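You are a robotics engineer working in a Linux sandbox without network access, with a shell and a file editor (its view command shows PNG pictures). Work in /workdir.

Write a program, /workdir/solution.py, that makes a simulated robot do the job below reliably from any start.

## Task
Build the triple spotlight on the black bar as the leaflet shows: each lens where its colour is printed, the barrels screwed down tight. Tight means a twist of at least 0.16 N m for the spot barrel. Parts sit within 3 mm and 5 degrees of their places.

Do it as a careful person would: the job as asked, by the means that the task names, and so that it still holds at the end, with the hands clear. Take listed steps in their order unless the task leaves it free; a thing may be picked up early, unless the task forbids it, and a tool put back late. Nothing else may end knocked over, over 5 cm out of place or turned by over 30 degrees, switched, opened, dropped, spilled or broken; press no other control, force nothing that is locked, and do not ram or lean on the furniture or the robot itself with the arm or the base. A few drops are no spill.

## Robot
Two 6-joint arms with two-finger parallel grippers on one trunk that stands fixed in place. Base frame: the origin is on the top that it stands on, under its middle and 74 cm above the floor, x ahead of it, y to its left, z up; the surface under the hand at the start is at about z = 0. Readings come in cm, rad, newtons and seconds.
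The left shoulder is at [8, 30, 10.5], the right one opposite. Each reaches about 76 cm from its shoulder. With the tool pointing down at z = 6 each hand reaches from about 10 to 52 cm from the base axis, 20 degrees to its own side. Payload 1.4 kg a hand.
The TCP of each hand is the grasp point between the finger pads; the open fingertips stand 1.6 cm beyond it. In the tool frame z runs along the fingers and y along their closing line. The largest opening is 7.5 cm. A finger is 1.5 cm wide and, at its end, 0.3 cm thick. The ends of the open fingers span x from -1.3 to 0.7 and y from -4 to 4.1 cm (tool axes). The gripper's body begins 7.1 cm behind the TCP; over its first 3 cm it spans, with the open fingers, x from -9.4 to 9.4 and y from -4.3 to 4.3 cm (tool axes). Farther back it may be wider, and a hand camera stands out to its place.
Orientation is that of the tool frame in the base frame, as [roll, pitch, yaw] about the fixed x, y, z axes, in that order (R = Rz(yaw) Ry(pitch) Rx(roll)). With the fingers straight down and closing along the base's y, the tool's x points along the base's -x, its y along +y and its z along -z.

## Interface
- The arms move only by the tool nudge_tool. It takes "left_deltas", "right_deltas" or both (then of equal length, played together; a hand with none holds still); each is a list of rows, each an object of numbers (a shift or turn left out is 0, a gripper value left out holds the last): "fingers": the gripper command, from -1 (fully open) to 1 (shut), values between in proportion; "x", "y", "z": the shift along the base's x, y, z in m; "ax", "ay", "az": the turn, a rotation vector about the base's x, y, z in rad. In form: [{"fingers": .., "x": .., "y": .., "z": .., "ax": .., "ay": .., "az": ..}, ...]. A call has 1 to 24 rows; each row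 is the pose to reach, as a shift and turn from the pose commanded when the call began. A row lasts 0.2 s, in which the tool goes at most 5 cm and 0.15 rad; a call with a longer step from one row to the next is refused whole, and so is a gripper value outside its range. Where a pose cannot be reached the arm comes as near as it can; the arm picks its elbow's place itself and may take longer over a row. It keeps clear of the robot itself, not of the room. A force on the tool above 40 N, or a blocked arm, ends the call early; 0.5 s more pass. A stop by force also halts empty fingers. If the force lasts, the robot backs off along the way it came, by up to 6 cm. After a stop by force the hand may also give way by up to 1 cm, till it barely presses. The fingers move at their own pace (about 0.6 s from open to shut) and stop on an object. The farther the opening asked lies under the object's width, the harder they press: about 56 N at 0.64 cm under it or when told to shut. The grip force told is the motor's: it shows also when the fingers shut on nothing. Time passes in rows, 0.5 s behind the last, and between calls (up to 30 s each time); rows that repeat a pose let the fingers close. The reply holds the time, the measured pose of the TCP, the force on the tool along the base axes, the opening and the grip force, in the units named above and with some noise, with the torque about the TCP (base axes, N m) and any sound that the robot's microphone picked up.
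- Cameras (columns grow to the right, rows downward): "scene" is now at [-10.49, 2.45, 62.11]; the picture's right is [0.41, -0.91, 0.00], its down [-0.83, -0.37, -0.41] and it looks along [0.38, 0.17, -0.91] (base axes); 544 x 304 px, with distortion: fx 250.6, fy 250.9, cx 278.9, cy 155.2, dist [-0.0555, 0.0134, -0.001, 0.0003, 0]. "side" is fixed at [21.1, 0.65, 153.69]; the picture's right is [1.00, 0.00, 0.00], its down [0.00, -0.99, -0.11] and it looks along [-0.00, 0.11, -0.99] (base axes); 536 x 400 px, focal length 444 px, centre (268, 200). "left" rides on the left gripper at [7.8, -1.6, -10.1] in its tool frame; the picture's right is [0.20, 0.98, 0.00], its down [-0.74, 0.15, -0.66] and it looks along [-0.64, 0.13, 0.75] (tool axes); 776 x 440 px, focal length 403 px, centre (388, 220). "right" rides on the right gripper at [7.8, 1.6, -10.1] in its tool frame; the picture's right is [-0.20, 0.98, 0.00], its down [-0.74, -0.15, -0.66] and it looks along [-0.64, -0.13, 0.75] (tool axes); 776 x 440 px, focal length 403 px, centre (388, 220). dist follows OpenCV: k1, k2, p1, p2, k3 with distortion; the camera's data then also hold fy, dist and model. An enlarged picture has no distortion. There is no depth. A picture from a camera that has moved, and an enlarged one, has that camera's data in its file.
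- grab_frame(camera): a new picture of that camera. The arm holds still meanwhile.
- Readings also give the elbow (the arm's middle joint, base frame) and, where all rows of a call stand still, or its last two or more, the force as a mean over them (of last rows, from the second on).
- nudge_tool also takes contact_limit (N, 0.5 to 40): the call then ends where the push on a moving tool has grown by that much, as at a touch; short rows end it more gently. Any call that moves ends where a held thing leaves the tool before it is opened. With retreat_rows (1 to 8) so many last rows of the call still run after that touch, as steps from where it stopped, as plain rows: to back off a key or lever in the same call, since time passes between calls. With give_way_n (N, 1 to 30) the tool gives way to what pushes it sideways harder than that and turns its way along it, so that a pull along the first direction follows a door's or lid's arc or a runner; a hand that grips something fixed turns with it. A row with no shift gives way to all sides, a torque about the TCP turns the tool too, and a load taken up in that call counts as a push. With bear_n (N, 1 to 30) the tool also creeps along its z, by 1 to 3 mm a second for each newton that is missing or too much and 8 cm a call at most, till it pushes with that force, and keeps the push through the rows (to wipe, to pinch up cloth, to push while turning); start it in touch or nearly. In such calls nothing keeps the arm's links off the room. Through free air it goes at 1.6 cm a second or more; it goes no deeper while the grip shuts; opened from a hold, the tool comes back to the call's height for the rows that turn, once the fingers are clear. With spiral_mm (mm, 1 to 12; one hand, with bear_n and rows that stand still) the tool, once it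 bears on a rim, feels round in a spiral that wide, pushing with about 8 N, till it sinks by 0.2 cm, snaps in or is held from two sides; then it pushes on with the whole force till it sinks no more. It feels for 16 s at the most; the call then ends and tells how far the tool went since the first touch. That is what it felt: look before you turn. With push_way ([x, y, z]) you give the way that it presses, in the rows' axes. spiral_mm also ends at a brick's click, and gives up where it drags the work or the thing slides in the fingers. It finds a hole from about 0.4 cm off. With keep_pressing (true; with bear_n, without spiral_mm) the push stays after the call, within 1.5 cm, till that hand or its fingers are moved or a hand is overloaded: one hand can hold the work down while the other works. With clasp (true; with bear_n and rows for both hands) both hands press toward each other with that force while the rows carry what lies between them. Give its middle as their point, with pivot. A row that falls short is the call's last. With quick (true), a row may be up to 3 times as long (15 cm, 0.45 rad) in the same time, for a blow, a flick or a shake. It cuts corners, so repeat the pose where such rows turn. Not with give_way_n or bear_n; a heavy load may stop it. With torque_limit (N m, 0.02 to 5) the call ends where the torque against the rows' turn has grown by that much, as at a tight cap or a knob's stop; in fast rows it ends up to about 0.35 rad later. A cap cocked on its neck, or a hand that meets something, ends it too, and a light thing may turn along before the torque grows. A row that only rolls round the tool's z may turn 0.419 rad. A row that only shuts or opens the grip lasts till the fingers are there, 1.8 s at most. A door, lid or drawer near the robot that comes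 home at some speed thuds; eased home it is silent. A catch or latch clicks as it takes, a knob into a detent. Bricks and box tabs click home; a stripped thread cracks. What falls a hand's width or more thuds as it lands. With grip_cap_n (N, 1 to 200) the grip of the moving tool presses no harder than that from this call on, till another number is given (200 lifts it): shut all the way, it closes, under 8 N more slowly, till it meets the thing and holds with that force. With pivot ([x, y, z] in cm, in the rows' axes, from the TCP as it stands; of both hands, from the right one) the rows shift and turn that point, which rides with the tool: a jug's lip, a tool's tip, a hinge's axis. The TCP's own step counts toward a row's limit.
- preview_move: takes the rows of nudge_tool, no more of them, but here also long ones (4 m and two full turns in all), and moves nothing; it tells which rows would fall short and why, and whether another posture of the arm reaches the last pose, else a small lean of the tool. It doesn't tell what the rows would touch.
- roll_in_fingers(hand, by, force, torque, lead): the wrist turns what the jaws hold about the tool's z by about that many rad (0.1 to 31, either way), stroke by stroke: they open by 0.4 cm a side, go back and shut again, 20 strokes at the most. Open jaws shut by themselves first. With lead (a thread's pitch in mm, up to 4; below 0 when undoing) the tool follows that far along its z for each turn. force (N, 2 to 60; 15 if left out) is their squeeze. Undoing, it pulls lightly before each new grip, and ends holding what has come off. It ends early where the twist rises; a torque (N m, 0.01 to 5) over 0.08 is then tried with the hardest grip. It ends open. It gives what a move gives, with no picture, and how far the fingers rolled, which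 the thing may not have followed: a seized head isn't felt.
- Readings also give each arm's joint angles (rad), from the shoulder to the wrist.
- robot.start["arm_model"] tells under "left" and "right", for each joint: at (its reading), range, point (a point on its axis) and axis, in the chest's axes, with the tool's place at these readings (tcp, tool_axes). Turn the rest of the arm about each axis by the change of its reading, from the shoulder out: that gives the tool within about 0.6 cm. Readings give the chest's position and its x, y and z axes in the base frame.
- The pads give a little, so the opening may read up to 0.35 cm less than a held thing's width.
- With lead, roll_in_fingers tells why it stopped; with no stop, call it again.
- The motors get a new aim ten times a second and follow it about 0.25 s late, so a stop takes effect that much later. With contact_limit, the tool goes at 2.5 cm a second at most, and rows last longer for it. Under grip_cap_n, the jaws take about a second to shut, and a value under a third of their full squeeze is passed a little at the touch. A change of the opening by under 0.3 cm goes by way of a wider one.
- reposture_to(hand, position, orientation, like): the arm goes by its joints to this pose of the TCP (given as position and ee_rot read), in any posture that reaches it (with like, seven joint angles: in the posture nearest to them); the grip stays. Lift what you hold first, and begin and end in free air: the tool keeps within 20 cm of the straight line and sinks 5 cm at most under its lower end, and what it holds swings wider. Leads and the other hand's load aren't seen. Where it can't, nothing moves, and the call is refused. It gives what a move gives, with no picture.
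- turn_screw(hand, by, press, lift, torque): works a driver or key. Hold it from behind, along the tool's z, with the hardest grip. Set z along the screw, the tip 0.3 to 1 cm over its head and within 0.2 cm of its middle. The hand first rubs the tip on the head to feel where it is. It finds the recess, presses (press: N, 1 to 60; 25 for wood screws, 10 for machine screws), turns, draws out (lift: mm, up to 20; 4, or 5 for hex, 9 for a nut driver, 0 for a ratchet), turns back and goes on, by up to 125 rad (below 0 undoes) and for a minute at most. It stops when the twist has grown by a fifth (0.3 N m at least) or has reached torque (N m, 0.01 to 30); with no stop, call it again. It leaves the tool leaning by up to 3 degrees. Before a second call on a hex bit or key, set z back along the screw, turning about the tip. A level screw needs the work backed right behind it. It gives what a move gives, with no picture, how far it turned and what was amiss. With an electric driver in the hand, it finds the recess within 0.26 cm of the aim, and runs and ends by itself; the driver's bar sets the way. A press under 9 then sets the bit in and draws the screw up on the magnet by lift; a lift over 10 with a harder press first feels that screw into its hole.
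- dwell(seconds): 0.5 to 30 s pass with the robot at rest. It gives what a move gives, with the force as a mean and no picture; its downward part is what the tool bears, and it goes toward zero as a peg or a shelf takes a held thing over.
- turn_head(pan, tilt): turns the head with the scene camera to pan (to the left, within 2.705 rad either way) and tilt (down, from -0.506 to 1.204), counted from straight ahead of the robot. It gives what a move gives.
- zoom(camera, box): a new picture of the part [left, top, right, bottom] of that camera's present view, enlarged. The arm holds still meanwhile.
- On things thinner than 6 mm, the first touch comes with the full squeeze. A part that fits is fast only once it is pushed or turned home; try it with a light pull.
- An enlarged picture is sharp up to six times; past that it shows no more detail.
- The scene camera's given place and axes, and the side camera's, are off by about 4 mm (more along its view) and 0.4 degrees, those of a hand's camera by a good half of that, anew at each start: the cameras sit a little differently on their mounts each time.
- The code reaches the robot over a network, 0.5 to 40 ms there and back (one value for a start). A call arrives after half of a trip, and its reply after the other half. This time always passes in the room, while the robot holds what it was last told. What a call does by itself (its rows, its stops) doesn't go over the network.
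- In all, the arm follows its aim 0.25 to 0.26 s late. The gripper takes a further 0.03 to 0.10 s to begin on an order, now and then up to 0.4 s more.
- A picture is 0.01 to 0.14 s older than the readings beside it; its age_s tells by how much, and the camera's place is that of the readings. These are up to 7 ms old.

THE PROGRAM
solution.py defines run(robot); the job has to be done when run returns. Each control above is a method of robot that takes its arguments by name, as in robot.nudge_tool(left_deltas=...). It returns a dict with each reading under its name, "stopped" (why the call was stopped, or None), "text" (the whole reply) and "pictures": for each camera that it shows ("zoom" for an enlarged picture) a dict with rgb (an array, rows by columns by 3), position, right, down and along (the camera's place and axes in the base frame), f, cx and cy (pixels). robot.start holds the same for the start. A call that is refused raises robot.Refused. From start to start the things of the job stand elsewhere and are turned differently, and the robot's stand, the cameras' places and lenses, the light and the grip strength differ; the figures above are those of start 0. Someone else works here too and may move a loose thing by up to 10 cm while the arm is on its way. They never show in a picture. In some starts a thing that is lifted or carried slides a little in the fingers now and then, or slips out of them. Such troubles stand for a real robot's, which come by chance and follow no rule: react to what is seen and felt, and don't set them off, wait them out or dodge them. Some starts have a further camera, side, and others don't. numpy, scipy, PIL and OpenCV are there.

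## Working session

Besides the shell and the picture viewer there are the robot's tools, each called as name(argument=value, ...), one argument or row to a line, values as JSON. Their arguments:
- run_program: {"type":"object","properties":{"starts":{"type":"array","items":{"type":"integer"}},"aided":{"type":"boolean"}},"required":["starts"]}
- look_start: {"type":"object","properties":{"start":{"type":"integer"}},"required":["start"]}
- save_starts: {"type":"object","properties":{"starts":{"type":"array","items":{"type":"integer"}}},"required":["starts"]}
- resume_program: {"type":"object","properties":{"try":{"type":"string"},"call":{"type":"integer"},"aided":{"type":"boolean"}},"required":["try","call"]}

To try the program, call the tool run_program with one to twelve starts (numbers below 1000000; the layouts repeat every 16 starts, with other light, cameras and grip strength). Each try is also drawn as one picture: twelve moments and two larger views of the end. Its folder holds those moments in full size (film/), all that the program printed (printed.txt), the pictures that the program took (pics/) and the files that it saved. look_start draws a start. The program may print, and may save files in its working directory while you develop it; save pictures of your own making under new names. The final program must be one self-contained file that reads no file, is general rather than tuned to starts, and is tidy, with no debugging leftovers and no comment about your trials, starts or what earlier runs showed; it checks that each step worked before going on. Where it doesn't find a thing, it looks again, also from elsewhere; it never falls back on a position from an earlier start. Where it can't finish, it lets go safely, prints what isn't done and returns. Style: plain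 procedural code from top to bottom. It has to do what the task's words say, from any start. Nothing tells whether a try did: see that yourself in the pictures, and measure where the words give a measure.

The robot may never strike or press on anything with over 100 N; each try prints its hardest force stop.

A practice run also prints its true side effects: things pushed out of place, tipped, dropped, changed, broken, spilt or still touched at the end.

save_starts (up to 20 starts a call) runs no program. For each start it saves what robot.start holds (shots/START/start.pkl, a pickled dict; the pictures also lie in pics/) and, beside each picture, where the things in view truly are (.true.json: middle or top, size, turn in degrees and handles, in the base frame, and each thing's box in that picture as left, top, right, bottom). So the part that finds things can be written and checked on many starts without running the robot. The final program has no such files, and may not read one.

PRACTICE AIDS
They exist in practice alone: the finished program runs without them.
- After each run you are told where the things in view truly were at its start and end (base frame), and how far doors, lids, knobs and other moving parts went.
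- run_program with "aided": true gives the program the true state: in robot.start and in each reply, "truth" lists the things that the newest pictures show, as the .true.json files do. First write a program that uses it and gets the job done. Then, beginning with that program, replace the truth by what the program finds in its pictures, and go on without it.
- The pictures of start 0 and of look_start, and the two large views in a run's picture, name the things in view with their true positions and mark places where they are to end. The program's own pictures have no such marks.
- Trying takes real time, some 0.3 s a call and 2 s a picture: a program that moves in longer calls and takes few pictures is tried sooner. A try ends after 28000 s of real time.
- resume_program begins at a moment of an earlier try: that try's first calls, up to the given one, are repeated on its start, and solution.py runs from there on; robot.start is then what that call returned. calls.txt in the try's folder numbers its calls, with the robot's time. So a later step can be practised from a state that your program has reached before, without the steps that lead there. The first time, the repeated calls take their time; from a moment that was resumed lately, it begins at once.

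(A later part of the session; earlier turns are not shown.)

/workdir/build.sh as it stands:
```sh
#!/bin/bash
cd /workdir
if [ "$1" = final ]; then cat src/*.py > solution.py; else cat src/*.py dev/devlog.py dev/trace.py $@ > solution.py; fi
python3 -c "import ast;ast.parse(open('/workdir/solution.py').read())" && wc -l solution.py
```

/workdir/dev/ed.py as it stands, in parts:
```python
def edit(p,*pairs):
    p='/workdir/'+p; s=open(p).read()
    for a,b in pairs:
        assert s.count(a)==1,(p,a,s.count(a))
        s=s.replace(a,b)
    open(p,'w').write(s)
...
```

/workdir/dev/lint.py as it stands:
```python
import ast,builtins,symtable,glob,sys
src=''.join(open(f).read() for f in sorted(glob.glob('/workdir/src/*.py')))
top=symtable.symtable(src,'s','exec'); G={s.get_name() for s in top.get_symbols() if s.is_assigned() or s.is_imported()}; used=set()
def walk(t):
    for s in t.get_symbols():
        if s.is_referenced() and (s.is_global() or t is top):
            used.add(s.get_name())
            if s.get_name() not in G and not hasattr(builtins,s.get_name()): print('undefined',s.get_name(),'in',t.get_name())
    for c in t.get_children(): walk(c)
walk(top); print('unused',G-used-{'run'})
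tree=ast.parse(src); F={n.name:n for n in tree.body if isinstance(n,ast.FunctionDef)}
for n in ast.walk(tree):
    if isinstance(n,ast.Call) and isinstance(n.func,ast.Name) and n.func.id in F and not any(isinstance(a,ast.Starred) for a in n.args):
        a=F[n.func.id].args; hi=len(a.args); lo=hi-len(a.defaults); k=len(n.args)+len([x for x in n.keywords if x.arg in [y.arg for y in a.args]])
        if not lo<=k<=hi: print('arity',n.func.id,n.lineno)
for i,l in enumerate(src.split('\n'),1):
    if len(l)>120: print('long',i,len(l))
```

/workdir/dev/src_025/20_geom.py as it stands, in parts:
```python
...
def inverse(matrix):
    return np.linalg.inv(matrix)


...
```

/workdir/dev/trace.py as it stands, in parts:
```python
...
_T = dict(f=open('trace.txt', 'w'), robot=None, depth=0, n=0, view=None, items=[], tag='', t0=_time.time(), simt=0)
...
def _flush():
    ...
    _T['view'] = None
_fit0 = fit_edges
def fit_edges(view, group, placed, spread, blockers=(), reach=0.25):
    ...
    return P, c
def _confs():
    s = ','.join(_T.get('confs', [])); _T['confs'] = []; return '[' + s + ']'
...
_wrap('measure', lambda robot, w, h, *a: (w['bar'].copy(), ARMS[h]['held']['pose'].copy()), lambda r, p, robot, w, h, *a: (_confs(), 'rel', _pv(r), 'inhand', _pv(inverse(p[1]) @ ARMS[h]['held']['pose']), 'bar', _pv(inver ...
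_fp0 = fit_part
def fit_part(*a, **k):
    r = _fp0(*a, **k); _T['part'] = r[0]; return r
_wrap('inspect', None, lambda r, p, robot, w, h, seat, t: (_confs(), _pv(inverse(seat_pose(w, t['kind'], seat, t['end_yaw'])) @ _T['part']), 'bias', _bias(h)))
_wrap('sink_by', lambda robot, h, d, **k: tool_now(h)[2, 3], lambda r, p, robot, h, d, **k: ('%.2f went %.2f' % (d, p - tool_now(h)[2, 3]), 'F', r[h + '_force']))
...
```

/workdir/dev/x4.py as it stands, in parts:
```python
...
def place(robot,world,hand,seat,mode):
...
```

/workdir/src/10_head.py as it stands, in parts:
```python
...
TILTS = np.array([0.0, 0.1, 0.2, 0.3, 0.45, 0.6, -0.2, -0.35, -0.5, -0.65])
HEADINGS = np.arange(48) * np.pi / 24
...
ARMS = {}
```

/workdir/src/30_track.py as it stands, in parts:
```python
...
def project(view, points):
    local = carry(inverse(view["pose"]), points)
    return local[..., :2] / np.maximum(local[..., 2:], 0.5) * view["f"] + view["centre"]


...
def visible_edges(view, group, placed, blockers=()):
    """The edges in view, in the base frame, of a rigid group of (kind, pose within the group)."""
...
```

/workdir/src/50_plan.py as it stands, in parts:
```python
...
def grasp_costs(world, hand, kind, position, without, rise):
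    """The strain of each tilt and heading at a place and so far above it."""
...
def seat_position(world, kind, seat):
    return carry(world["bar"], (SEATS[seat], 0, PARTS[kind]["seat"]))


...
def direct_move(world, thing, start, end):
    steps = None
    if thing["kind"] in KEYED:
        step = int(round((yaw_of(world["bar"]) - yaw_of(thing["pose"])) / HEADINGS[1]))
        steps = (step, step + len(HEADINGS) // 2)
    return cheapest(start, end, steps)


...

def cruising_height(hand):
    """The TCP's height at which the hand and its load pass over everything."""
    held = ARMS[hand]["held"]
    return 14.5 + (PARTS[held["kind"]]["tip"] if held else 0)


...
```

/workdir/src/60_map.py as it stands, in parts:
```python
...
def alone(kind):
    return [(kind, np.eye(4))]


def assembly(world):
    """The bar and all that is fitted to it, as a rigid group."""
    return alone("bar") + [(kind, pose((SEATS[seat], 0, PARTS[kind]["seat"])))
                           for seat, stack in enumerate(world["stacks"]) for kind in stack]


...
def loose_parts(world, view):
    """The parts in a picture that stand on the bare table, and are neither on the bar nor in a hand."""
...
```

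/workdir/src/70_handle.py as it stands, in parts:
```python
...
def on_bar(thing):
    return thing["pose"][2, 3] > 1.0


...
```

```bash
cd /workdir && cat src/70_handle.py src/80_run.py
```

```text
# ---------------------------------------------------------------- picking up and setting down

def sight_part(robot, hand, thing, doubt):
    """Brings a standing part's pose up to date from a close picture; tells whether the part is there."""
    radius, height = extent(thing["kind"])
    view = hand_view(robot, hand, carry(thing["pose"], (0, 0, 0.6 * height)), radius + 0.25 * height + 2.2 * doubt[0])
    placed, merit = fit_part(view, thing["kind"], thing["pose"], doubt, np.pi / 2)
    if merit > CONFIRMED:
        thing["pose"] = level(hand, view, placed, thing["pose"][2, 3])
    return merit > CONFIRMED


def forget(world, thing):
    world["loose"] = [other for other in world["loose"] if other is not thing]


def on_bar(thing):
    return thing["pose"][2, 3] > 1.0


def whereabouts(world, view, thing):
    """Where a part may be: at the nearest of its sort in the picture that is no other known one, or as mapped."""
    rivals = [known for known in world["loose"] if label(known) == label(thing) and known is not thing]
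    found = [other for other in loose_parts(world, view) if label(other) == label(thing) and not on_bar(thing)
             and all(distance(other, rival) > min(distance(other, thing), 5.5) for rival in rivals)]
    found = sorted(found, key=lambda other: distance(other, thing))[:1]
    return [other["pose"] for other in found + [thing] if distance(other, thing) < 14]


def grasp_of(move):
    return grasp_pose(move["thing"]["kind"], move["thing"]["pose"][:3, 3], move["heading"], move["tilt"])


def approach(robot, world, move):
    """Takes the hand over the part and looks; tells whether the move still suits what it sees."""
    hand, thing = move["hand"], move["thing"]
    planned = dict(thing)
    make_way(robot, world, hand)
    ARMS[hand]["fingers"] = 1 - open_width(thing["kind"]) / 3.75
    over = nearest_joints(hand, grasp_of(move) @ pose((2.5, 0, -9)), pivot=thing["pose"][:3, 3])
    travel(robot, world, hand, tool_pose(hand, over))
    view, found = hand_view(robot, hand), False
    for guess in whereabouts(world, view, thing):
        if not found:
            thing["pose"] = guess
            found = sight_part(robot, hand, thing, FAR)
    around = parts_near(world, aim_view(view, hand), thing["pose"][:3, 3], 16)
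    if not found or any(distance(other, thing) < 2 and label(other) != label(thing) for other in around):
        forget(world, thing)
        raise Setback("a %s is no longer where it was" % thing["kind"])
    count = len(world["loose"])
    add_unknown(world, around)
    turned = wrapped(yaw_of(thing["pose"]) - yaw_of(planned["pose"]), np.pi) if thing["kind"] in KEYED else 0.0
    return distance(thing, planned) < 2.5 and abs(turned) < 0.15 and len(world["loose"]) == count


def grip(robot, hand, kind, force=FIRM_GRIP):
    """Shuts the fingers; tells whether they hold something as wide as that kind of part."""
    set_opening(robot, hand, 0.0, grip_cap_n=force)
    return -0.5 < ARMS[hand]["width"] - 2 * extent(kind)[0] < 0.3


def pick_up(robot, world, move):
    hand, thing = move["hand"], move["thing"]
    arm, kind = ARMS[hand], thing["kind"]
    above = extent(kind)[1] - PARTS[kind]["tip"] + 0.5
    for height, doubt in [(above, ABOVE)] + [(0.0, BESIDE)] * 4:
        settle(robot, hand, raised(grasp_of(move), height))
        if not (sight_part(robot, hand, thing, doubt) or sight_part(robot, hand, thing, FAR)):
            raise Setback("a %s was lost from sight" % kind)
        miss = (tool_now(hand) - grasp_of(move))[:3, 3]
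        if np.linalg.norm(miss[:2]) < 0.2 and abs(miss[2]) < 0.1:
            break
    if np.linalg.norm(miss[:2]) > 0.6 or abs(miss[2]) > 0.28:
        raise Setback("the fingers do not get to a %s" % kind)
    if not grip(robot, hand, kind):
        raise Setback("the fingers missed a %s" % kind)
    forget(world, thing)
    arm["held"] = dict(thing, pose=inverse(tool_now(hand)) @ thing["pose"], width=arm["width"],
                       end_yaw=yaw_of(thing["pose"]) + move["end_heading"] - move["heading"])
    lift(robot, hand, 2.5)


def let_go(robot, hand):
    """Opens the fingers without any load on them; gives the part with its pose."""
    arm = ARMS[hand]
    held, arm["held"] = arm["held"], None
    relax(robot, hand)
    thing = dict(held, pose=tool_now(hand) @ held["pose"])
    set_opening(robot, hand, open_width(held["kind"]))
    return thing


def set_down(robot, world, hand, spot):
    held = ARMS[hand]["held"]
    tool = upright(spot, held["end_yaw"]) @ inverse(held["pose"])
    make_way(robot, world, hand)
    travel(robot, world, hand, raised(tool, 9.0))
    add_unknown(world, parts_near(world, hand_view(robot, hand), spot, 10))
    if clearances(spot[None], columns_of(world, hand))[0] < 3.5:
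        raise Setback("the spot chosen for a %s is taken" % held["kind"])
    settle(robot, hand, raised(tool, 1.6))
    aim = tool_now(hand)[2, 3]
    while tool_now(hand)[2, 3] < aim + 0.6 and aim > tool[2, 3] - 2.5:
        aim -= 0.5
        sink_by(robot, hand, 0.5)
    if tool_now(hand)[2, 3] > tool[2, 3] + 1.1:
        raise Setback("a %s does not get down to the table" % held["kind"])
    thing = let_go(robot, hand)
    world["loose"].append(dict(thing, pose=upright(thing["pose"][:3, 3] * [1, 1, 0], yaw_of(thing["pose"])),
                               relays=thing["relays"] + 1))
    lift(robot, hand, extent(held["kind"])[1] + 1.0)


# ---------------------------------------------------------------- fitting a part

def sight_bar(world, hand, view, seat, doubt, group, blockers=()):
    """Brings the bar's pose up to date from a picture of one seat; tells whether the picture confirms it."""
    centre = carry(world["bar"], (SEATS[seat], 0, 4.0))
    bar, merit = locate(view, group, world["bar"], centre, doubt, blockers)
    if merit < CERTAIN and doubt != NEAR:
        expected = bar if doubt == FAR else world["bar"]
        bar, merit = best_of((bar, merit), locate(view, group, expected, centre, NEAR, blockers))
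    if merit > CONFIRMED:
        world["bar"] = level(hand, view, bar, yaw=yaw_of(world["bar"]))
    return merit > CONFIRMED


def find_near(view, kind, expected, doubt):
    """A part's pose and its merit; where it is not clearly as expected, it may have slid."""
    fit = fit_part(view, kind, expected, doubt)
    return fit if fit[1] > CERTAIN else best_of(fit, fit_part(view, kind, expected, SLID, 0.3))


def sight_held(hand, view):
    """Brings the held part's pose in the hand up to date."""
    held = ARMS[hand]["held"]
    placed, merit = find_near(view, held["kind"], view["tool"] @ held["pose"], HELD)
    if merit < CONFIRMED:
        raise Setback("a %s does not show in the fingers" % held["kind"])
    held["pose"] = inverse(view["tool"]) @ placed
    return placed


def seat_pose(world, kind, seat, yaw):
    """The pose of a fitted part, as near to the yaw as its key allows."""
    place = world["bar"] @ pose((SEATS[seat], 0, PARTS[kind]["seat"]))
    yaw = wrapped(yaw - yaw_of(place))
    return place @ upright((0, 0, 0), np.round(yaw / np.pi) * np.pi if kind in KEYED else yaw)


def fitting_pose(world, hand, seat, height):
    """The tool's pose with the held part so high over its seat."""
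    held = ARMS[hand]["held"]
    return raised(seat_pose(world, held["kind"], seat, held["end_yaw"]), height) @ inverse(held["pose"])


def measure(robot, world, hand, seat, doubt=CLOSE):
    """Looks at the held part and the bar; gives the part's pose as seen from its seat."""
    held = ARMS[hand]["held"]
    kind = held["kind"]
    middle = carry(tool_now(hand) @ held["pose"], (0, 0, extent(kind)[1] / 2 - 0.8))
    for doubt in (doubt, FAR):
        view = hand_view(robot, hand, middle, 4.5 if doubt == CLOSE and kind != "barrel" else 100.0)
        if sight_bar(world, hand, view, seat, doubt, assembly(world), [(kind, sight_held(hand, view))]):
            return inverse(seat_pose(world, kind, seat, held["end_yaw"])) @ tool_now(hand) @ held["pose"]
    raise Setback("the bar is no longer where it was")


def line_up(robot, world, hand, seat, height, within):
    """Brings the held part to hang so high over its seat; gives its pose as seen from there."""
    for _ in range(4):
        settle(robot, hand, fitting_pose(world, hand, seat, height))
        offset = measure(robot, world, hand, seat)
        if np.linalg.norm(offset[:2, 3]) < within and lean_of(offset) < 0.04 and abs(yaw_of(offset)) < 0.035:
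            break
    return offset


def slide_in(robot, world, hand, seat, rim, bottom=0.0):
    """Lets the held part down between these heights over its seat, feeling for the way in if it stands on the rim."""
    arm = ARMS[hand]
    for _ in range(3):
        offset = line_up(robot, world, hand, seat, rim + 0.3, 0.07)
        sink_by(robot, hand, offset[2, 3] - rim + 0.65)
        offset = measure(robot, world, hand, seat)
        for _ in range(2):
            if bottom + 0.1 < offset[2, 3] < rim - 0.25:
                sink_by(robot, hand, offset[2, 3] - bottom + 0.4)
                offset = measure(robot, world, hand, seat)
        if offset[2, 3] > bottom + 0.18 and lean_of(offset) < 0.1:
            relax(robot, hand)
            send(robot, hand, [arm["command"]] * 4, bear_n=8, spiral_mm=3, push_way=[0, 0, -1])
            arm["command"] = nearest_joints(hand, raised(tool_now(hand), -0.8))
            offset = measure(robot, world, hand, seat)
        down = offset[2, 3] < bottom + max(0.3, (rim - bottom) / 2.5)
        if down and np.linalg.norm(offset[:2, 3]) < 0.35 and lean_of(offset) < 0.1:
            return
        relax(robot, hand)
        lift(robot, hand, rim + 1.0 - offset[2, 3])
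    raise Setback("a %s would not go into its seat" % arm["held"]["kind"])


def slip_over(robot, world, hand, seat):
    """Lowers the held barrel over the stack, stage by stage, until it rests on the thread."""
    depth = PARTS["barrel"]["depth"]
    offset = line_up(robot, world, hand, seat, depth + 0.5, 0.12)
    sink_by(robot, hand, offset[2, 3] - depth + 1.0)
    if measure(robot, world, hand, seat)[2, 3] > depth - 0.4:
        raise Setback("a barrel would not go over its lens")
    glide(robot, hand, fitting_pose(world, hand, seat, 3.5), 0.5)
    measure(robot, world, hand, seat)
    slide_in(robot, world, hand, seat, COLLAR_TOP - BAR_TOP + 0.1, THREAD_START)


def inspect(robot, world, hand, seat, thing):
    """Looks at a part that has been let go on a seat. If it does not sit there, it counts as loose again."""
    kind, stack, below = thing["kind"], world["stacks"][seat], assembly(world)
    stack.append(kind)
    view = hand_view(robot, hand, thing["pose"][:3, 3], 5.5)
    placed, merit = find_near(view, kind, thing["pose"], LET_GO)
    in_view = inverse(view["pose"]) @ placed
    if merit < CONFIRMED or not sight_bar(world, hand, view, seat, CLOSE, below, [(kind, placed)]):
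        raise Setback("a %s does not show on the bar" % kind)
    placed = view["pose"] @ in_view
    offset = inverse(seat_pose(world, kind, seat, thing["end_yaw"])) @ placed
    height, aside = offset[2, 3], np.linalg.norm(offset[:2, 3])
    if not -0.7 < height < max(0.36, 0.6 * PARTS[kind]["depth"]) or aside > 0.45 or lean_of(offset) > 0.13:
        print("A %s does not sit as it should and is taken again." % kind)
        del stack[len(stack) - (2 if height < -0.7 else 1):]
        world["loose"].append(dict(thing, pose=upright(placed[:3, 3], yaw_of(placed))))


def mount(robot, world, hand, seat):
    """Fits the held part, lets go and checks that it sits."""
    kind = ARMS[hand]["held"]["kind"]
    depth = PARTS[kind]["depth"]
    over = fitting_pose(world, hand, seat, depth + 3.5)
    travel(robot, world, hand, vantage(robot, world, hand, over) if kind == "barrel" else over)
    measure(robot, world, hand, seat, FAR)
    settle(robot, hand, fitting_pose(world, hand, seat, depth + 1.2))
    measure(robot, world, hand, seat, NEAR)
    if kind == "barrel":
        slip_over(robot, world, hand, seat)
        let_go(robot, hand)
        world["stacks"][seat].append(kind)
    else:
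        slide_in(robot, world, hand, seat, depth)
        inspect(robot, world, hand, seat, let_go(robot, hand))
    lift(robot, hand, 1.5)


# ---------------------------------------------------------------- screwing a barrel down

def plan_strokes(world, seat):
    """The hand and the tilt with which the barrel is turned best, and the headings along a stroke."""
    options = []
    for hand in HANDS:
        costs = grasp_costs(world, hand, "barrel", seat_position(world, "barrel", seat), world["stacks"][seat], 2.0)
        for steps in range(3, 25, 3):
            worst = np.max([np.roll(costs, step, axis=1) for step in range(steps + 1)], axis=0) + 8 * TILTS[:, None] ** 2
            i, j = np.unravel_index(worst.argmin(), worst.shape)
            options.append((worst[i, j] + 15 / steps, hand, TILTS[i], HEADINGS[j], steps))
    cost, hand, tilt, first, steps = min(options)
    if cost == np.inf:
        raise Setback("a barrel is out of reach")
    return hand, tilt, first - 0.95 * HEADINGS[1] * np.arange(steps + 1)


def stroke(robot, hand, grasps, snug):
    """Grips the barrel, turns it along these poses while pressing it down lightly, lets go and turns back.

    A snug barrel is gripped firmly and turned step by step until it is tight. Returns the greatest twist read.
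    """
    if not grip(robot, hand, "barrel", FIRM_GRIP if snug else LIGHT_GRIP):
        raise Setback("the fingers missed a barrel")
    path = [nearest_joints(hand, raised(tool, -0.5)) for tool in grasps]
    twist, passed = 0.0, 1
    while passed < (min(len(path), 8) if snug else len(path)) and twist < TIGHT_TWIST:
        piece = np.linspace(path[passed - 1], path[passed], 3)[1:] if snug else path[1:]
        for part in np.array_split(piece, 2):
            if twist < TIGHT_TWIST:
                follow(robot, hand, part, free=False)
                twist = max(twist, ARMS[hand]["twist"])
        passed = passed + 1 if snug else len(path)
    relax(robot, hand)
    set_opening(robot, hand, 7.5)
    follow(robot, hand, [nearest_joints(hand, tool) for tool in grasps[passed - 2::-1]])
    return twist


def screw_down(robot, world, seat):
    hand, tilt, headings = plan_strokes(world, seat)
    barrel = dict(kind="barrel", pose=upright(seat_position(world, "barrel", seat) + 0.25 * UP))

    def grasps():
        return [grasp_pose("barrel", barrel["pose"][:3, 3], heading, tilt) for heading in headings]

    def look(doubt):
        if not (sight_part(robot, hand, barrel, doubt) or sight_part(robot, hand, barrel, FAR)):
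            raise Setback("a barrel does not show on the bar")

    make_way(robot, world, hand)
    ARMS[hand]["fingers"] = -1.0
    travel(robot, world, hand, raised(grasps()[0], 5.0))
    look(FAR)
    twist, span = 0.0, headings[0] - headings[-1]
    for _ in range(int(45 / span)):
        for _ in range(3):
            if np.linalg.norm((tool_now(hand) - grasps()[0])[:3, 3]) > 0.35:
                settle(robot, hand, grasps()[0])
                look(NEAR)
        snug = twist > SNUG_TWIST
        twist = stroke(robot, hand, grasps(), snug)
        world["turned"][seat] += 0.0 if snug else span
        look(NEAR)
        world["tight"][seat] = snug and twist >= TIGHT_TWIST and world["turned"][seat] > LEAST_TURN
        if snug and twist >= TIGHT_TWIST:
            break
    if not world["tight"][seat]:
        raise Setback("a barrel is not down and tight")


# ---------------------------------------------------------------- the job

def check_cameras(robot):
    """Finds how each hand's camera sits, once, with the hand held over the open table."""
    for hand in [hand for hand in HANDS if not ARMS[hand]["checked"]]:
        ARMS[hand]["checked"] = True
        for swing in (0.0, 0.35, 0.7):
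            glide(robot, hand, around_shoulder(hand, swing, 22.0), 3.0)
            if calibrate_mount(robot, hand):
                break


def progress(world):
    return sum(map(len, world["stacks"])) + sum(world["tight"])


def next_step(robot, world):
    """Tightens a barrel that is on its thread, takes off what lies askew on the bar, or fits the next part."""
    for seat, stack in enumerate(world["stacks"]):
        if "barrel" in stack and not world["tight"][seat]:
            return screw_down(robot, world, seat)
    for _ in range(4):
        kind = ORDER[min(map(len, world["stacks"]))]
        things = list(filter(on_bar, world["loose"]))[:1] or [thing for thing in world["loose"] if thing["kind"] == kind]
        if not things:
            raise Setback("no %s is to be seen" % kind)
        move = choose_move(world, things)
        if approach(robot, world, move):
            break
    pick_up(robot, world, move)
    if move["spot"] is None:
        mount(robot, world, move["hand"], move["seat"])
    else:
        set_down(robot, world, move["hand"], move["spot"])


def withdraw(robot, world):
    """Takes both hands up and out of the way, the empty ones open."""
    for hand in HANDS:
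        arm = ARMS[hand]
        relax(robot, hand)
        if not arm["held"] and arm["width"] < 6.0:
            set_opening(robot, hand, min(7.5, max(6.2, arm["width"] + 2.0)))
        glide(robot, hand, at_least(tool_now(hand), cruising_height(hand)), 1.0)
    for hand in HANDS:
        park(robot, world, hand)


def empty_hands(robot, world):
    """Sets whatever a hand still holds down on the bare table."""
    for hand in HANDS:
        held = ARMS[hand]["held"]
        if held:
            points, columns, options = hand_points(open_width(held["kind"])), columns_of(world, hand), []
            for spot, yaw in itertools.product(free_spots(world, [hand]), HEADINGS):
                tool = upright(spot, yaw) @ inverse(held["pose"])
                options.append((strain(world, hand, (tool, raised(tool, 2.5)), points, columns), yaw, spot))
            cost, held["end_yaw"], spot = min(options, key=lambda option: option[0], default=(np.inf, 0.0, None))
            if cost == np.inf:
                raise Setback("there is no room to set a %s down" % held["kind"])
            set_down(robot, world, hand, spot)


def take_stock(world, setback):
    """Notes where a step failed, and drops the last correction of the arms' readings, which may be to blame."""
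    print("Looking again, as %s." % setback)
    world["setbacks"] += 1
    for hand, arm in ARMS.items():
        if not is_parked(hand):
            arm["mishaps"].append(arm["goal"])
        usual = np.median(arm["errors"], axis=0)
        arm.update(slant=usual[:3], rise=usual[3])


def report(world):
    undone = ["%s at seat %d" % (kind, seat + 1)
              for kind in ORDER for seat, stack in enumerate(world["stacks"]) if kind not in stack]
    undone += ["tightening at seat %d" % (seat + 1) for seat, tight in enumerate(world["tight"]) if not tight]
    print("Not done: " + ", ".join(undone) if undone else "The spotlight is built and its barrels are tight.")


def run(robot):
    set_up_arms(robot)
    world = dict(loose=[], bar=None, colours=None, stacks=[[], [], []], turned=[0.0] * 3, tight=[False] * 3,
                 overhang=np.full((1, 1), -10, np.float32), setbacks=0)
    world["first views"] = sweep(robot, (1.15, -1.15), (-0.29, 0.0))
    mapped, best, steps = False, 0, 0
    while not all(world["tight"]) and world["setbacks"] < 7 and steps < 90:
        try:
            steps += 1
            if not mapped:
                check_cameras(robot)
                withdraw(robot, world)
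                survey(robot, world)
                empty_hands(robot, world)
                mapped = True
            next_step(robot, world)
            if all(world["tight"]):
                withdraw(robot, world)
                strike_off_strays(world, *find_bar(robot, world, [world["bar"]]))
            if progress(world) > best:
                best, world["setbacks"] = progress(world), 0
        except (Setback, robot.Refused) as setback:
            take_stock(world, setback)
            mapped = False
    try:
        withdraw(robot, world)
        empty_hands(robot, world)
        withdraw(robot, world)
    except (Setback, robot.Refused) as setback:
        print("The hands could not be cleared, as %s." % setback)
    report(world)
```

```bash
cd /workdir && python3 - <<'E'
import sys; sys.path.insert(0,'dev')
s=open('dev/trace.py').read()
a=s.index("_fit0 = fit_edges"); b=s.index("def _confs():")
new='''def _note(view, key, group, P, c, blockers):
    if _T['view'] is not view: _flush(); _T.update(view=view, items={}, vn=_T['robot']._n)
    if key not in _T['items'] or c > _T['items'][key][1]:
        _T['items'][key] = (project(view, visible_edges(view, group, P, blockers)[:, :3]), c)
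    _T.setdefault('confs', []).append('%s %.2f' % (key, c))
_loc0 = locate
def locate(view, group, placed, centre, doubt, blockers=()):
    P, c = _loc0(view, group, placed, centre, doubt, blockers)
    if not _T.get('inpart'): _note(view, group[0][0], group, P, c, blockers)
    return P, c
_fp0 = fit_part
def fit_part(view, kind, *a, **k):
    _T['inpart'] = True; r = _fp0(view, kind, *a, **k); _T['inpart'] = False
    _note(view, kind, alone(kind), r[0], r[1], ()); return r
_fn0 = find_near
def find_near(view, *a):
    r = _fn0(view, *a); _T['part'] = (view, inverse(view['pose']) @ r[0]); return r
'''
s=s[:a]+new+s[b:]
s=s.replace('''_fp0 = fit_part
def fit_part(*a, **k):
    r = _fp0(*a, **k); _T['part'] = r[0]; return r
''','')
s=s.replace("@ _T['part']), 'bias'", "@ _T['part'][0]['pose'] @ _T['part'][1]), 'bias'")
open('dev/trace.py','w').write(s)
E
./build.sh && python3 dev/lint.py | head -20; tail -30 dev/trace.py | head -12; cat dev/truth.py | head -40
```

```text
1863 solution.py
unused set()
arity best_of 1456
arity best_of 1465
long 1042 122
long 1051 125
long 1076 126
long 1234 121
long 1294 123
long 1594 121
long 1680 121
            _log('!!', name, e, _confs()); _flush(); raise
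        finally: _T['depth'] -= 1
        if after: _log(name, *after(r, pre, *a, **k))
        return r
    globals()[name] = w
def _said(r): return [l for l in r['text'].split('\n') if l and not l.startswith(('left_', 'right_', 'left j', 'right j', 'chest', 'head', 'time', 'Picture', 'picture'))]
_send0 = send
def send(robot, hand, commands, **o):
    r = _send0(robot, hand, commands, **o); _T['simt'] = r['time']
    s = _said(r)
    if r['stopped'] or s or 'torque_limit' in o: _log('send', hand, o, 'F', r[hand + '_force'], 'M', r[hand + '_wrist_torque'], r['stopped'] or '', s or '')
    return r
import sys; sys.path.insert(0,'/workdir/dev')
from vis import *
log=readlog('/workdir/runs/'+sys.argv[1]+'/log.pkl'); a,b=int(sys.argv[2]),int(sys.argv[3]); pat=sys.argv[4] if len(sys.argv)>4 else ''
last=None
for i,(n,k,r) in enumerate(log):
    if a<=i<=b and n!='note':
        t=sorted((x['name'][-6:],tuple(x.get('centre',x.get('top'))),x.get('yaw')) for x in r.get('truth',[]) if pat in x['name'])
        if t!=last and t: print(i,n,t); last=t
```

```bash
cd /workdir && awk 'length>120 {print FILENAME": "FNR": "$0}' src/*.py; cat dev/ed.py
```

```text
src/50_plan.py: 131:     return dict(cost=costs[k, i, j], tilt=TILTS[i], heading=HEADINGS[j], end_heading=HEADINGS[j] + HEADINGS[1] * steps[k])
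src/50_plan.py: 140:         costs += 0.15 * np.maximum(0, np.abs(np.linalg.norm((places - ARMS[hand]["shoulder"])[:, :2], axis=1) - 28) - 8) ** 2
src/50_plan.py: 165:             move = dict(thing=thing, hand=hand, seat=seat, spot=None, **direct_move(world, thing, start, at_seat[hand, seat]))
src/60_map.py: 71:     things = [thing for thing in loose_parts(world, view) if np.linalg.norm((thing["pose"][:3, 3] - place)[:2]) < radius]
src/60_map.py: 131:         edges = visible_edges(view, assembly(world), world["bar"], [(held["kind"], option @ held["pose"])] if held else [])
src/70_handle.py: 261:             worst = np.max([np.roll(costs, step, axis=1) for step in range(steps + 1)], axis=0) + 8 * TILTS[:, None] ** 2
src/80_run.py: 24:         things = list(filter(on_bar, world["loose"]))[:1] or [thing for thing in world["loose"] if thing["kind"] == kind]
def edit(p,*pairs):
    p='/workdir/'+p; s=open(p).read()
    for a,b in pairs:
        assert s.count(a)==1,(p,a,s.count(a))
        s=s.replace(a,b)
    open(p,'w').write(s)
def between(p,a,b,new):
    p='/workdir/'+p; s=open(p).read(); i=s.index(a); j=s.index(b,i) if b else len(s)
    open(p,'w').write(s[:i]+new+s[j:])
```

```bash
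cd /workdir/dev && python3 - <<'E'
from ed import *
edit('src/50_plan.py',
('''    return dict(cost=costs[k, i, j], tilt=TILTS[i], heading=HEADINGS[j], end_heading=HEADINGS[j] + HEADINGS[1] * steps[k])
''','''    return dict(cost=costs[k, i, j], tilt=TILTS[i], heading=HEADINGS[j], end_heading=HEADINGS[1] * (j + steps[k]))
'''),
('''        costs += 0.15 * np.maximum(0, np.abs(np.linalg.norm((places - ARMS[hand]["shoulder"])[:, :2], axis=1) - 28) - 8) ** 2
''','''        reach = np.linalg.norm((places - ARMS[hand]["shoulder"])[:, :2], axis=1)
        costs += 0.15 * np.maximum(0, np.abs(reach - 28) - 8) ** 2
'''),
('''            move = dict(thing=thing, hand=hand, seat=seat, spot=None, **direct_move(world, thing, start, at_seat[hand, seat]))
''','''            move = dict(direct_move(world, thing, start, at_seat[hand, seat]),
                        thing=thing, hand=hand, seat=seat, spot=None)
'''),
('''            worst = np''','''            worst = np''') if False else ('''def cruising_height(hand):''','''def cruising_height(hand):'''))
edit('src/60_map.py',
('''    things = [thing for thing in loose_parts(world, view) if np.linalg.norm((thing["pose"][:3, 3] - place)[:2]) < radius]
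''','''    things = [thing for thing in loose_parts(world, view) if np.linalg.norm(thing["pose"][:2, 3] - place[:2]) < radius]
'''),
('''        edges = visible_edges(view, assembly(world), world["bar"], [(held["kind"], option @ held["pose"])] if held else [])
''','''        load = [(held["kind"], option @ held["pose"])] if held else []
        edges = visible_edges(view, assembly(world), world["bar"], load)
'''))
edit('src/70_handle.py',
('''        costs = grasp_costs(world, hand, "barrel", seat_position(world, "barrel", seat), world["stacks"][seat], 2.0)
''','''        costs = grasp_costs(world, hand, "barrel", seat_position(world, "barrel", seat), world["stacks"][seat], 2.0)
        costs += 8 * TILTS[:, None] ** 2
'''),
(''' for step in range(steps + 1)], axis=0) + 8 * TILTS[:, None] ** 2
''',''' for step in range(steps + 1)], axis=0)
'''))
edit('src/80_run.py',
('''        things = list(filter(on_bar, world["loose"]))[:1] or [thing for thing in world["loose"] if thing["kind"] == kind]
''','''        askew = [thing for thing in world["loose"] if on_bar(thing)]
        things = askew[:1] or [thing for thing in world["loose"] if thing["kind"] == kind]
'''))
E
cd /workdir && awk 'length>120 {print FILENAME": "FNR": "$0}' src/*.py; ./build.sh; cat dev/bench.py
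```

```text
1868 solution.py
"""bench.py tag lib(old|new) kinds [step] [NAME=value ...]: replays pick+mount picture sequences through the estimator."""
import sys,os; sys.path.insert(0,'/workdir/dev')
os.environ['OMP_NUM_THREADS']=os.environ['OPENBLAS_NUM_THREADS']='1'
from ds import *
import time,multiprocessing as mp
tag,which,kinds=sys.argv[1:4]; step=int(sys.argv[4]) if len(sys.argv)>4 else 1
L={}; exec('\n'.join(open(f).read() for f in sorted(glob.glob('/workdir/%s/*.py'%('dev/src_025' if which=='old' else 'src')))),L)
for a in sys.argv[5:]: exec(a,L)
L['print']=lambda *a:None
S=[]
for r in records(os.environ.get('PAT','024'),('sight_part','measure','inspect')):
    if r['fn']=='sight_part' and r['caller']=='approach': S.append([r])
    elif r['caller']!='look' and S: S[-1].append(r)
S=[s for s in S if len(s)>2 and (kinds=='all' or s[0]['args']['thing']['kind'] in kinds.split(','))]
S=S[::step] if 'ONLY' not in os.environ else [s for s in S if any(s[0]['run']==o.split(':')[0] and s[0]['n']<=int(o.split(':')[1])<=s[-1]['n'] for o in os.environ['ONLY'].split())]
NM={'sink':'heat sink','led':'led module','cup':'reflector cup','lens':'lens','barrel':'spot barrel'}
def truth_rel(r,kind,seat,w,P):
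    b=true_stacks(r); ts=[t for t in r['truth'] if t['name'].endswith(NM[kind])]
    if not b or not ts: return None
    yaw=np.radians(b['yaw']); yaw+=np.pi*np.round((L['yaw_of'](w['bar'])-yaw)/np.pi)
    c=np.array(b['centre'][:2])+L['SEATS'][seat]*np.array([np.cos(yaw),np.sin(yaw)])
    on=[t['centre'][:2] for t in r['truth'] if t['name'] in('heat sink','led module') and not t['name'].endswith(NM[kind]) and np.hypot(*(t['centre'][:2]-c))<0.4]
    c=np.mean([c]+on,0)
    t=min(ts,key=lambda t:np.linalg.norm(np.array(t['centre'])-P[:3,3]))
    if np.linalg.norm(np.array(t['centre'])-P[:3,3])>6: return None
    d=L['turn']([0,0,-yaw])@np.r_[t['centre'][:2]-c,t['centre'][2]-L['PARTS'][kind]['seat']]
    return d,t['tilt'],np.radians(t['yaw'])-yaw
def one(s):
    out=[]; w,_=restore(L,s[0]); h=s[0]['hand']; A=L['ARMS'][h]; thing=copy.deepcopy(s[0]['args']['thing']); kind=thing['kind']
    confs=[]; f0=L['fit_edges']
    for r in s:
        A['read'],A['width']=r['arms'][h]['read'],r['arms'][h]['width']
        v=dict(copy.deepcopy(r['view']),rgb=cv2.imread(r['png'])[:,:,::-1].copy())
        L['hand_view']=lambda *a:L['aim_view'](v,h)
        o=dict(run=r['run'],n=r['n'],kind=kind,fn=r['fn'],ok=True); t0=time.time(); out.append(o)
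        try:
            if r['fn']=='sight_part':
                o['stage']=st={2.5:0,0.8:1,0.4:2}[r['args']['reach']] if 'reach' in r['args'] else {'approach':0}.get(r['caller'],min(len(out)-1,2))
                if which=='old': o['ok']=L['sight_part'](None,h,thing,*[(2.5,(2,0.06,1)),(0.8,(1,0.02,0.1)),(0.4,(1,0.01,0.05))][st])
                else: o['ok']=L['sight_part'](None,h,thing,L['PICKING'][st])
                o['pos']=thing['pose'][:3,3].copy(); rel=L['inverse'](L['tool_now'](h))@thing['pose']; P=thing['pose']
                o['conf']=L['confirmed_share'](L['aim_view'](v,h),L['alone'](kind),P) if 'confirmed_share' in L else None
            else:
                if not A['held']: A['held']=dict(r['arms'][h]['held'] or r['args']['thing'],pose=rel)
                seat=r['args']['seat']; H=L['extent'](kind)[1]/2
                if r['fn']=='measure':
                    o['stage']=st={1.2:0,0.45:1,0.2:2}[r['args']['doubt'][0]]
                    off=L['measure'](None,w,h,seat,[L['FAR'],L['NEAR'],L['CLOSE']][st]); P=L['tool_now'](h)@A['held']['pose']; last=P
                else:
                    o['stage']=3; w['stacks'][seat].append(kind); th=dict(A['held'],pose=last); A['held']=None; got=[]
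                    ln=L['lean_of']; L['lean_of']=lambda M:(got.append(M),ln(M))[1]; n=len(w['loose'])
                    try: L['inspect'](None,w,h,seat,th)
                    finally: L['lean_of']=ln
                    o['ok']=len(w['loose'])==n; off=got[-1]; P=L['seat_pose'](w,kind,seat,th['end_yaw'])@off if o['ok'] else w['loose'][-1]['pose']
                T=L['inverse'](w['bar']@L['pose']((L['SEATS'][seat],0,L['PARTS'][kind]['seat'])))@P
                tr=truth_rel(r,kind,seat,w,P@L['pose']((0,0,H)))
                if tr: o.update(ray=L['unit']((P[:3,3]-v['pose'][:3,3])@w['bar'][:3,:3]),err=L['carry'](T,(0,0,H))-tr[0],lean=np.degrees(L['lean_of'](T))-tr[1],yaw=np.degrees(L['wrapped'](L['yaw_of'](T)-tr[2],np.pi)),z=tr[0][2]-H)
        except L['Setback'] as e: o['ok']=False; o['why']=str(e)
        o['bias']=np.r_[np.degrees(A['slant']),A['rise']*10]; o['t']=time.time()-t0
        if 'DRAW' in os.environ:
            L['aim_view'](v,h); g=[(L['visible_edges'](v,L['alone'](kind),P),(0,0,255))]
            if r['fn']!='sight_part': g.append((L['visible_edges'](v,L['assembly'](w),w['bar'],[(kind,P)]),(0,255,0)))
            cv2.imwrite('/tmp/b_%s_%d.jpg'%(r['run'],r['n']),draw(L,v,g,'%s %d'%(r['run'],r['n'])))
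    return out
t0=time.time()
with mp.Pool(2) as p: R=p.map(one,S,1)
pickle.dump(R,open('/tmp/bench_%s.pkl'%tag,'wb')); print(tag,len(R),'sequences %.0fs'%(time.time()-t0))
os.system('python3 /workdir/dev/bshow.py %s'%tag)
```

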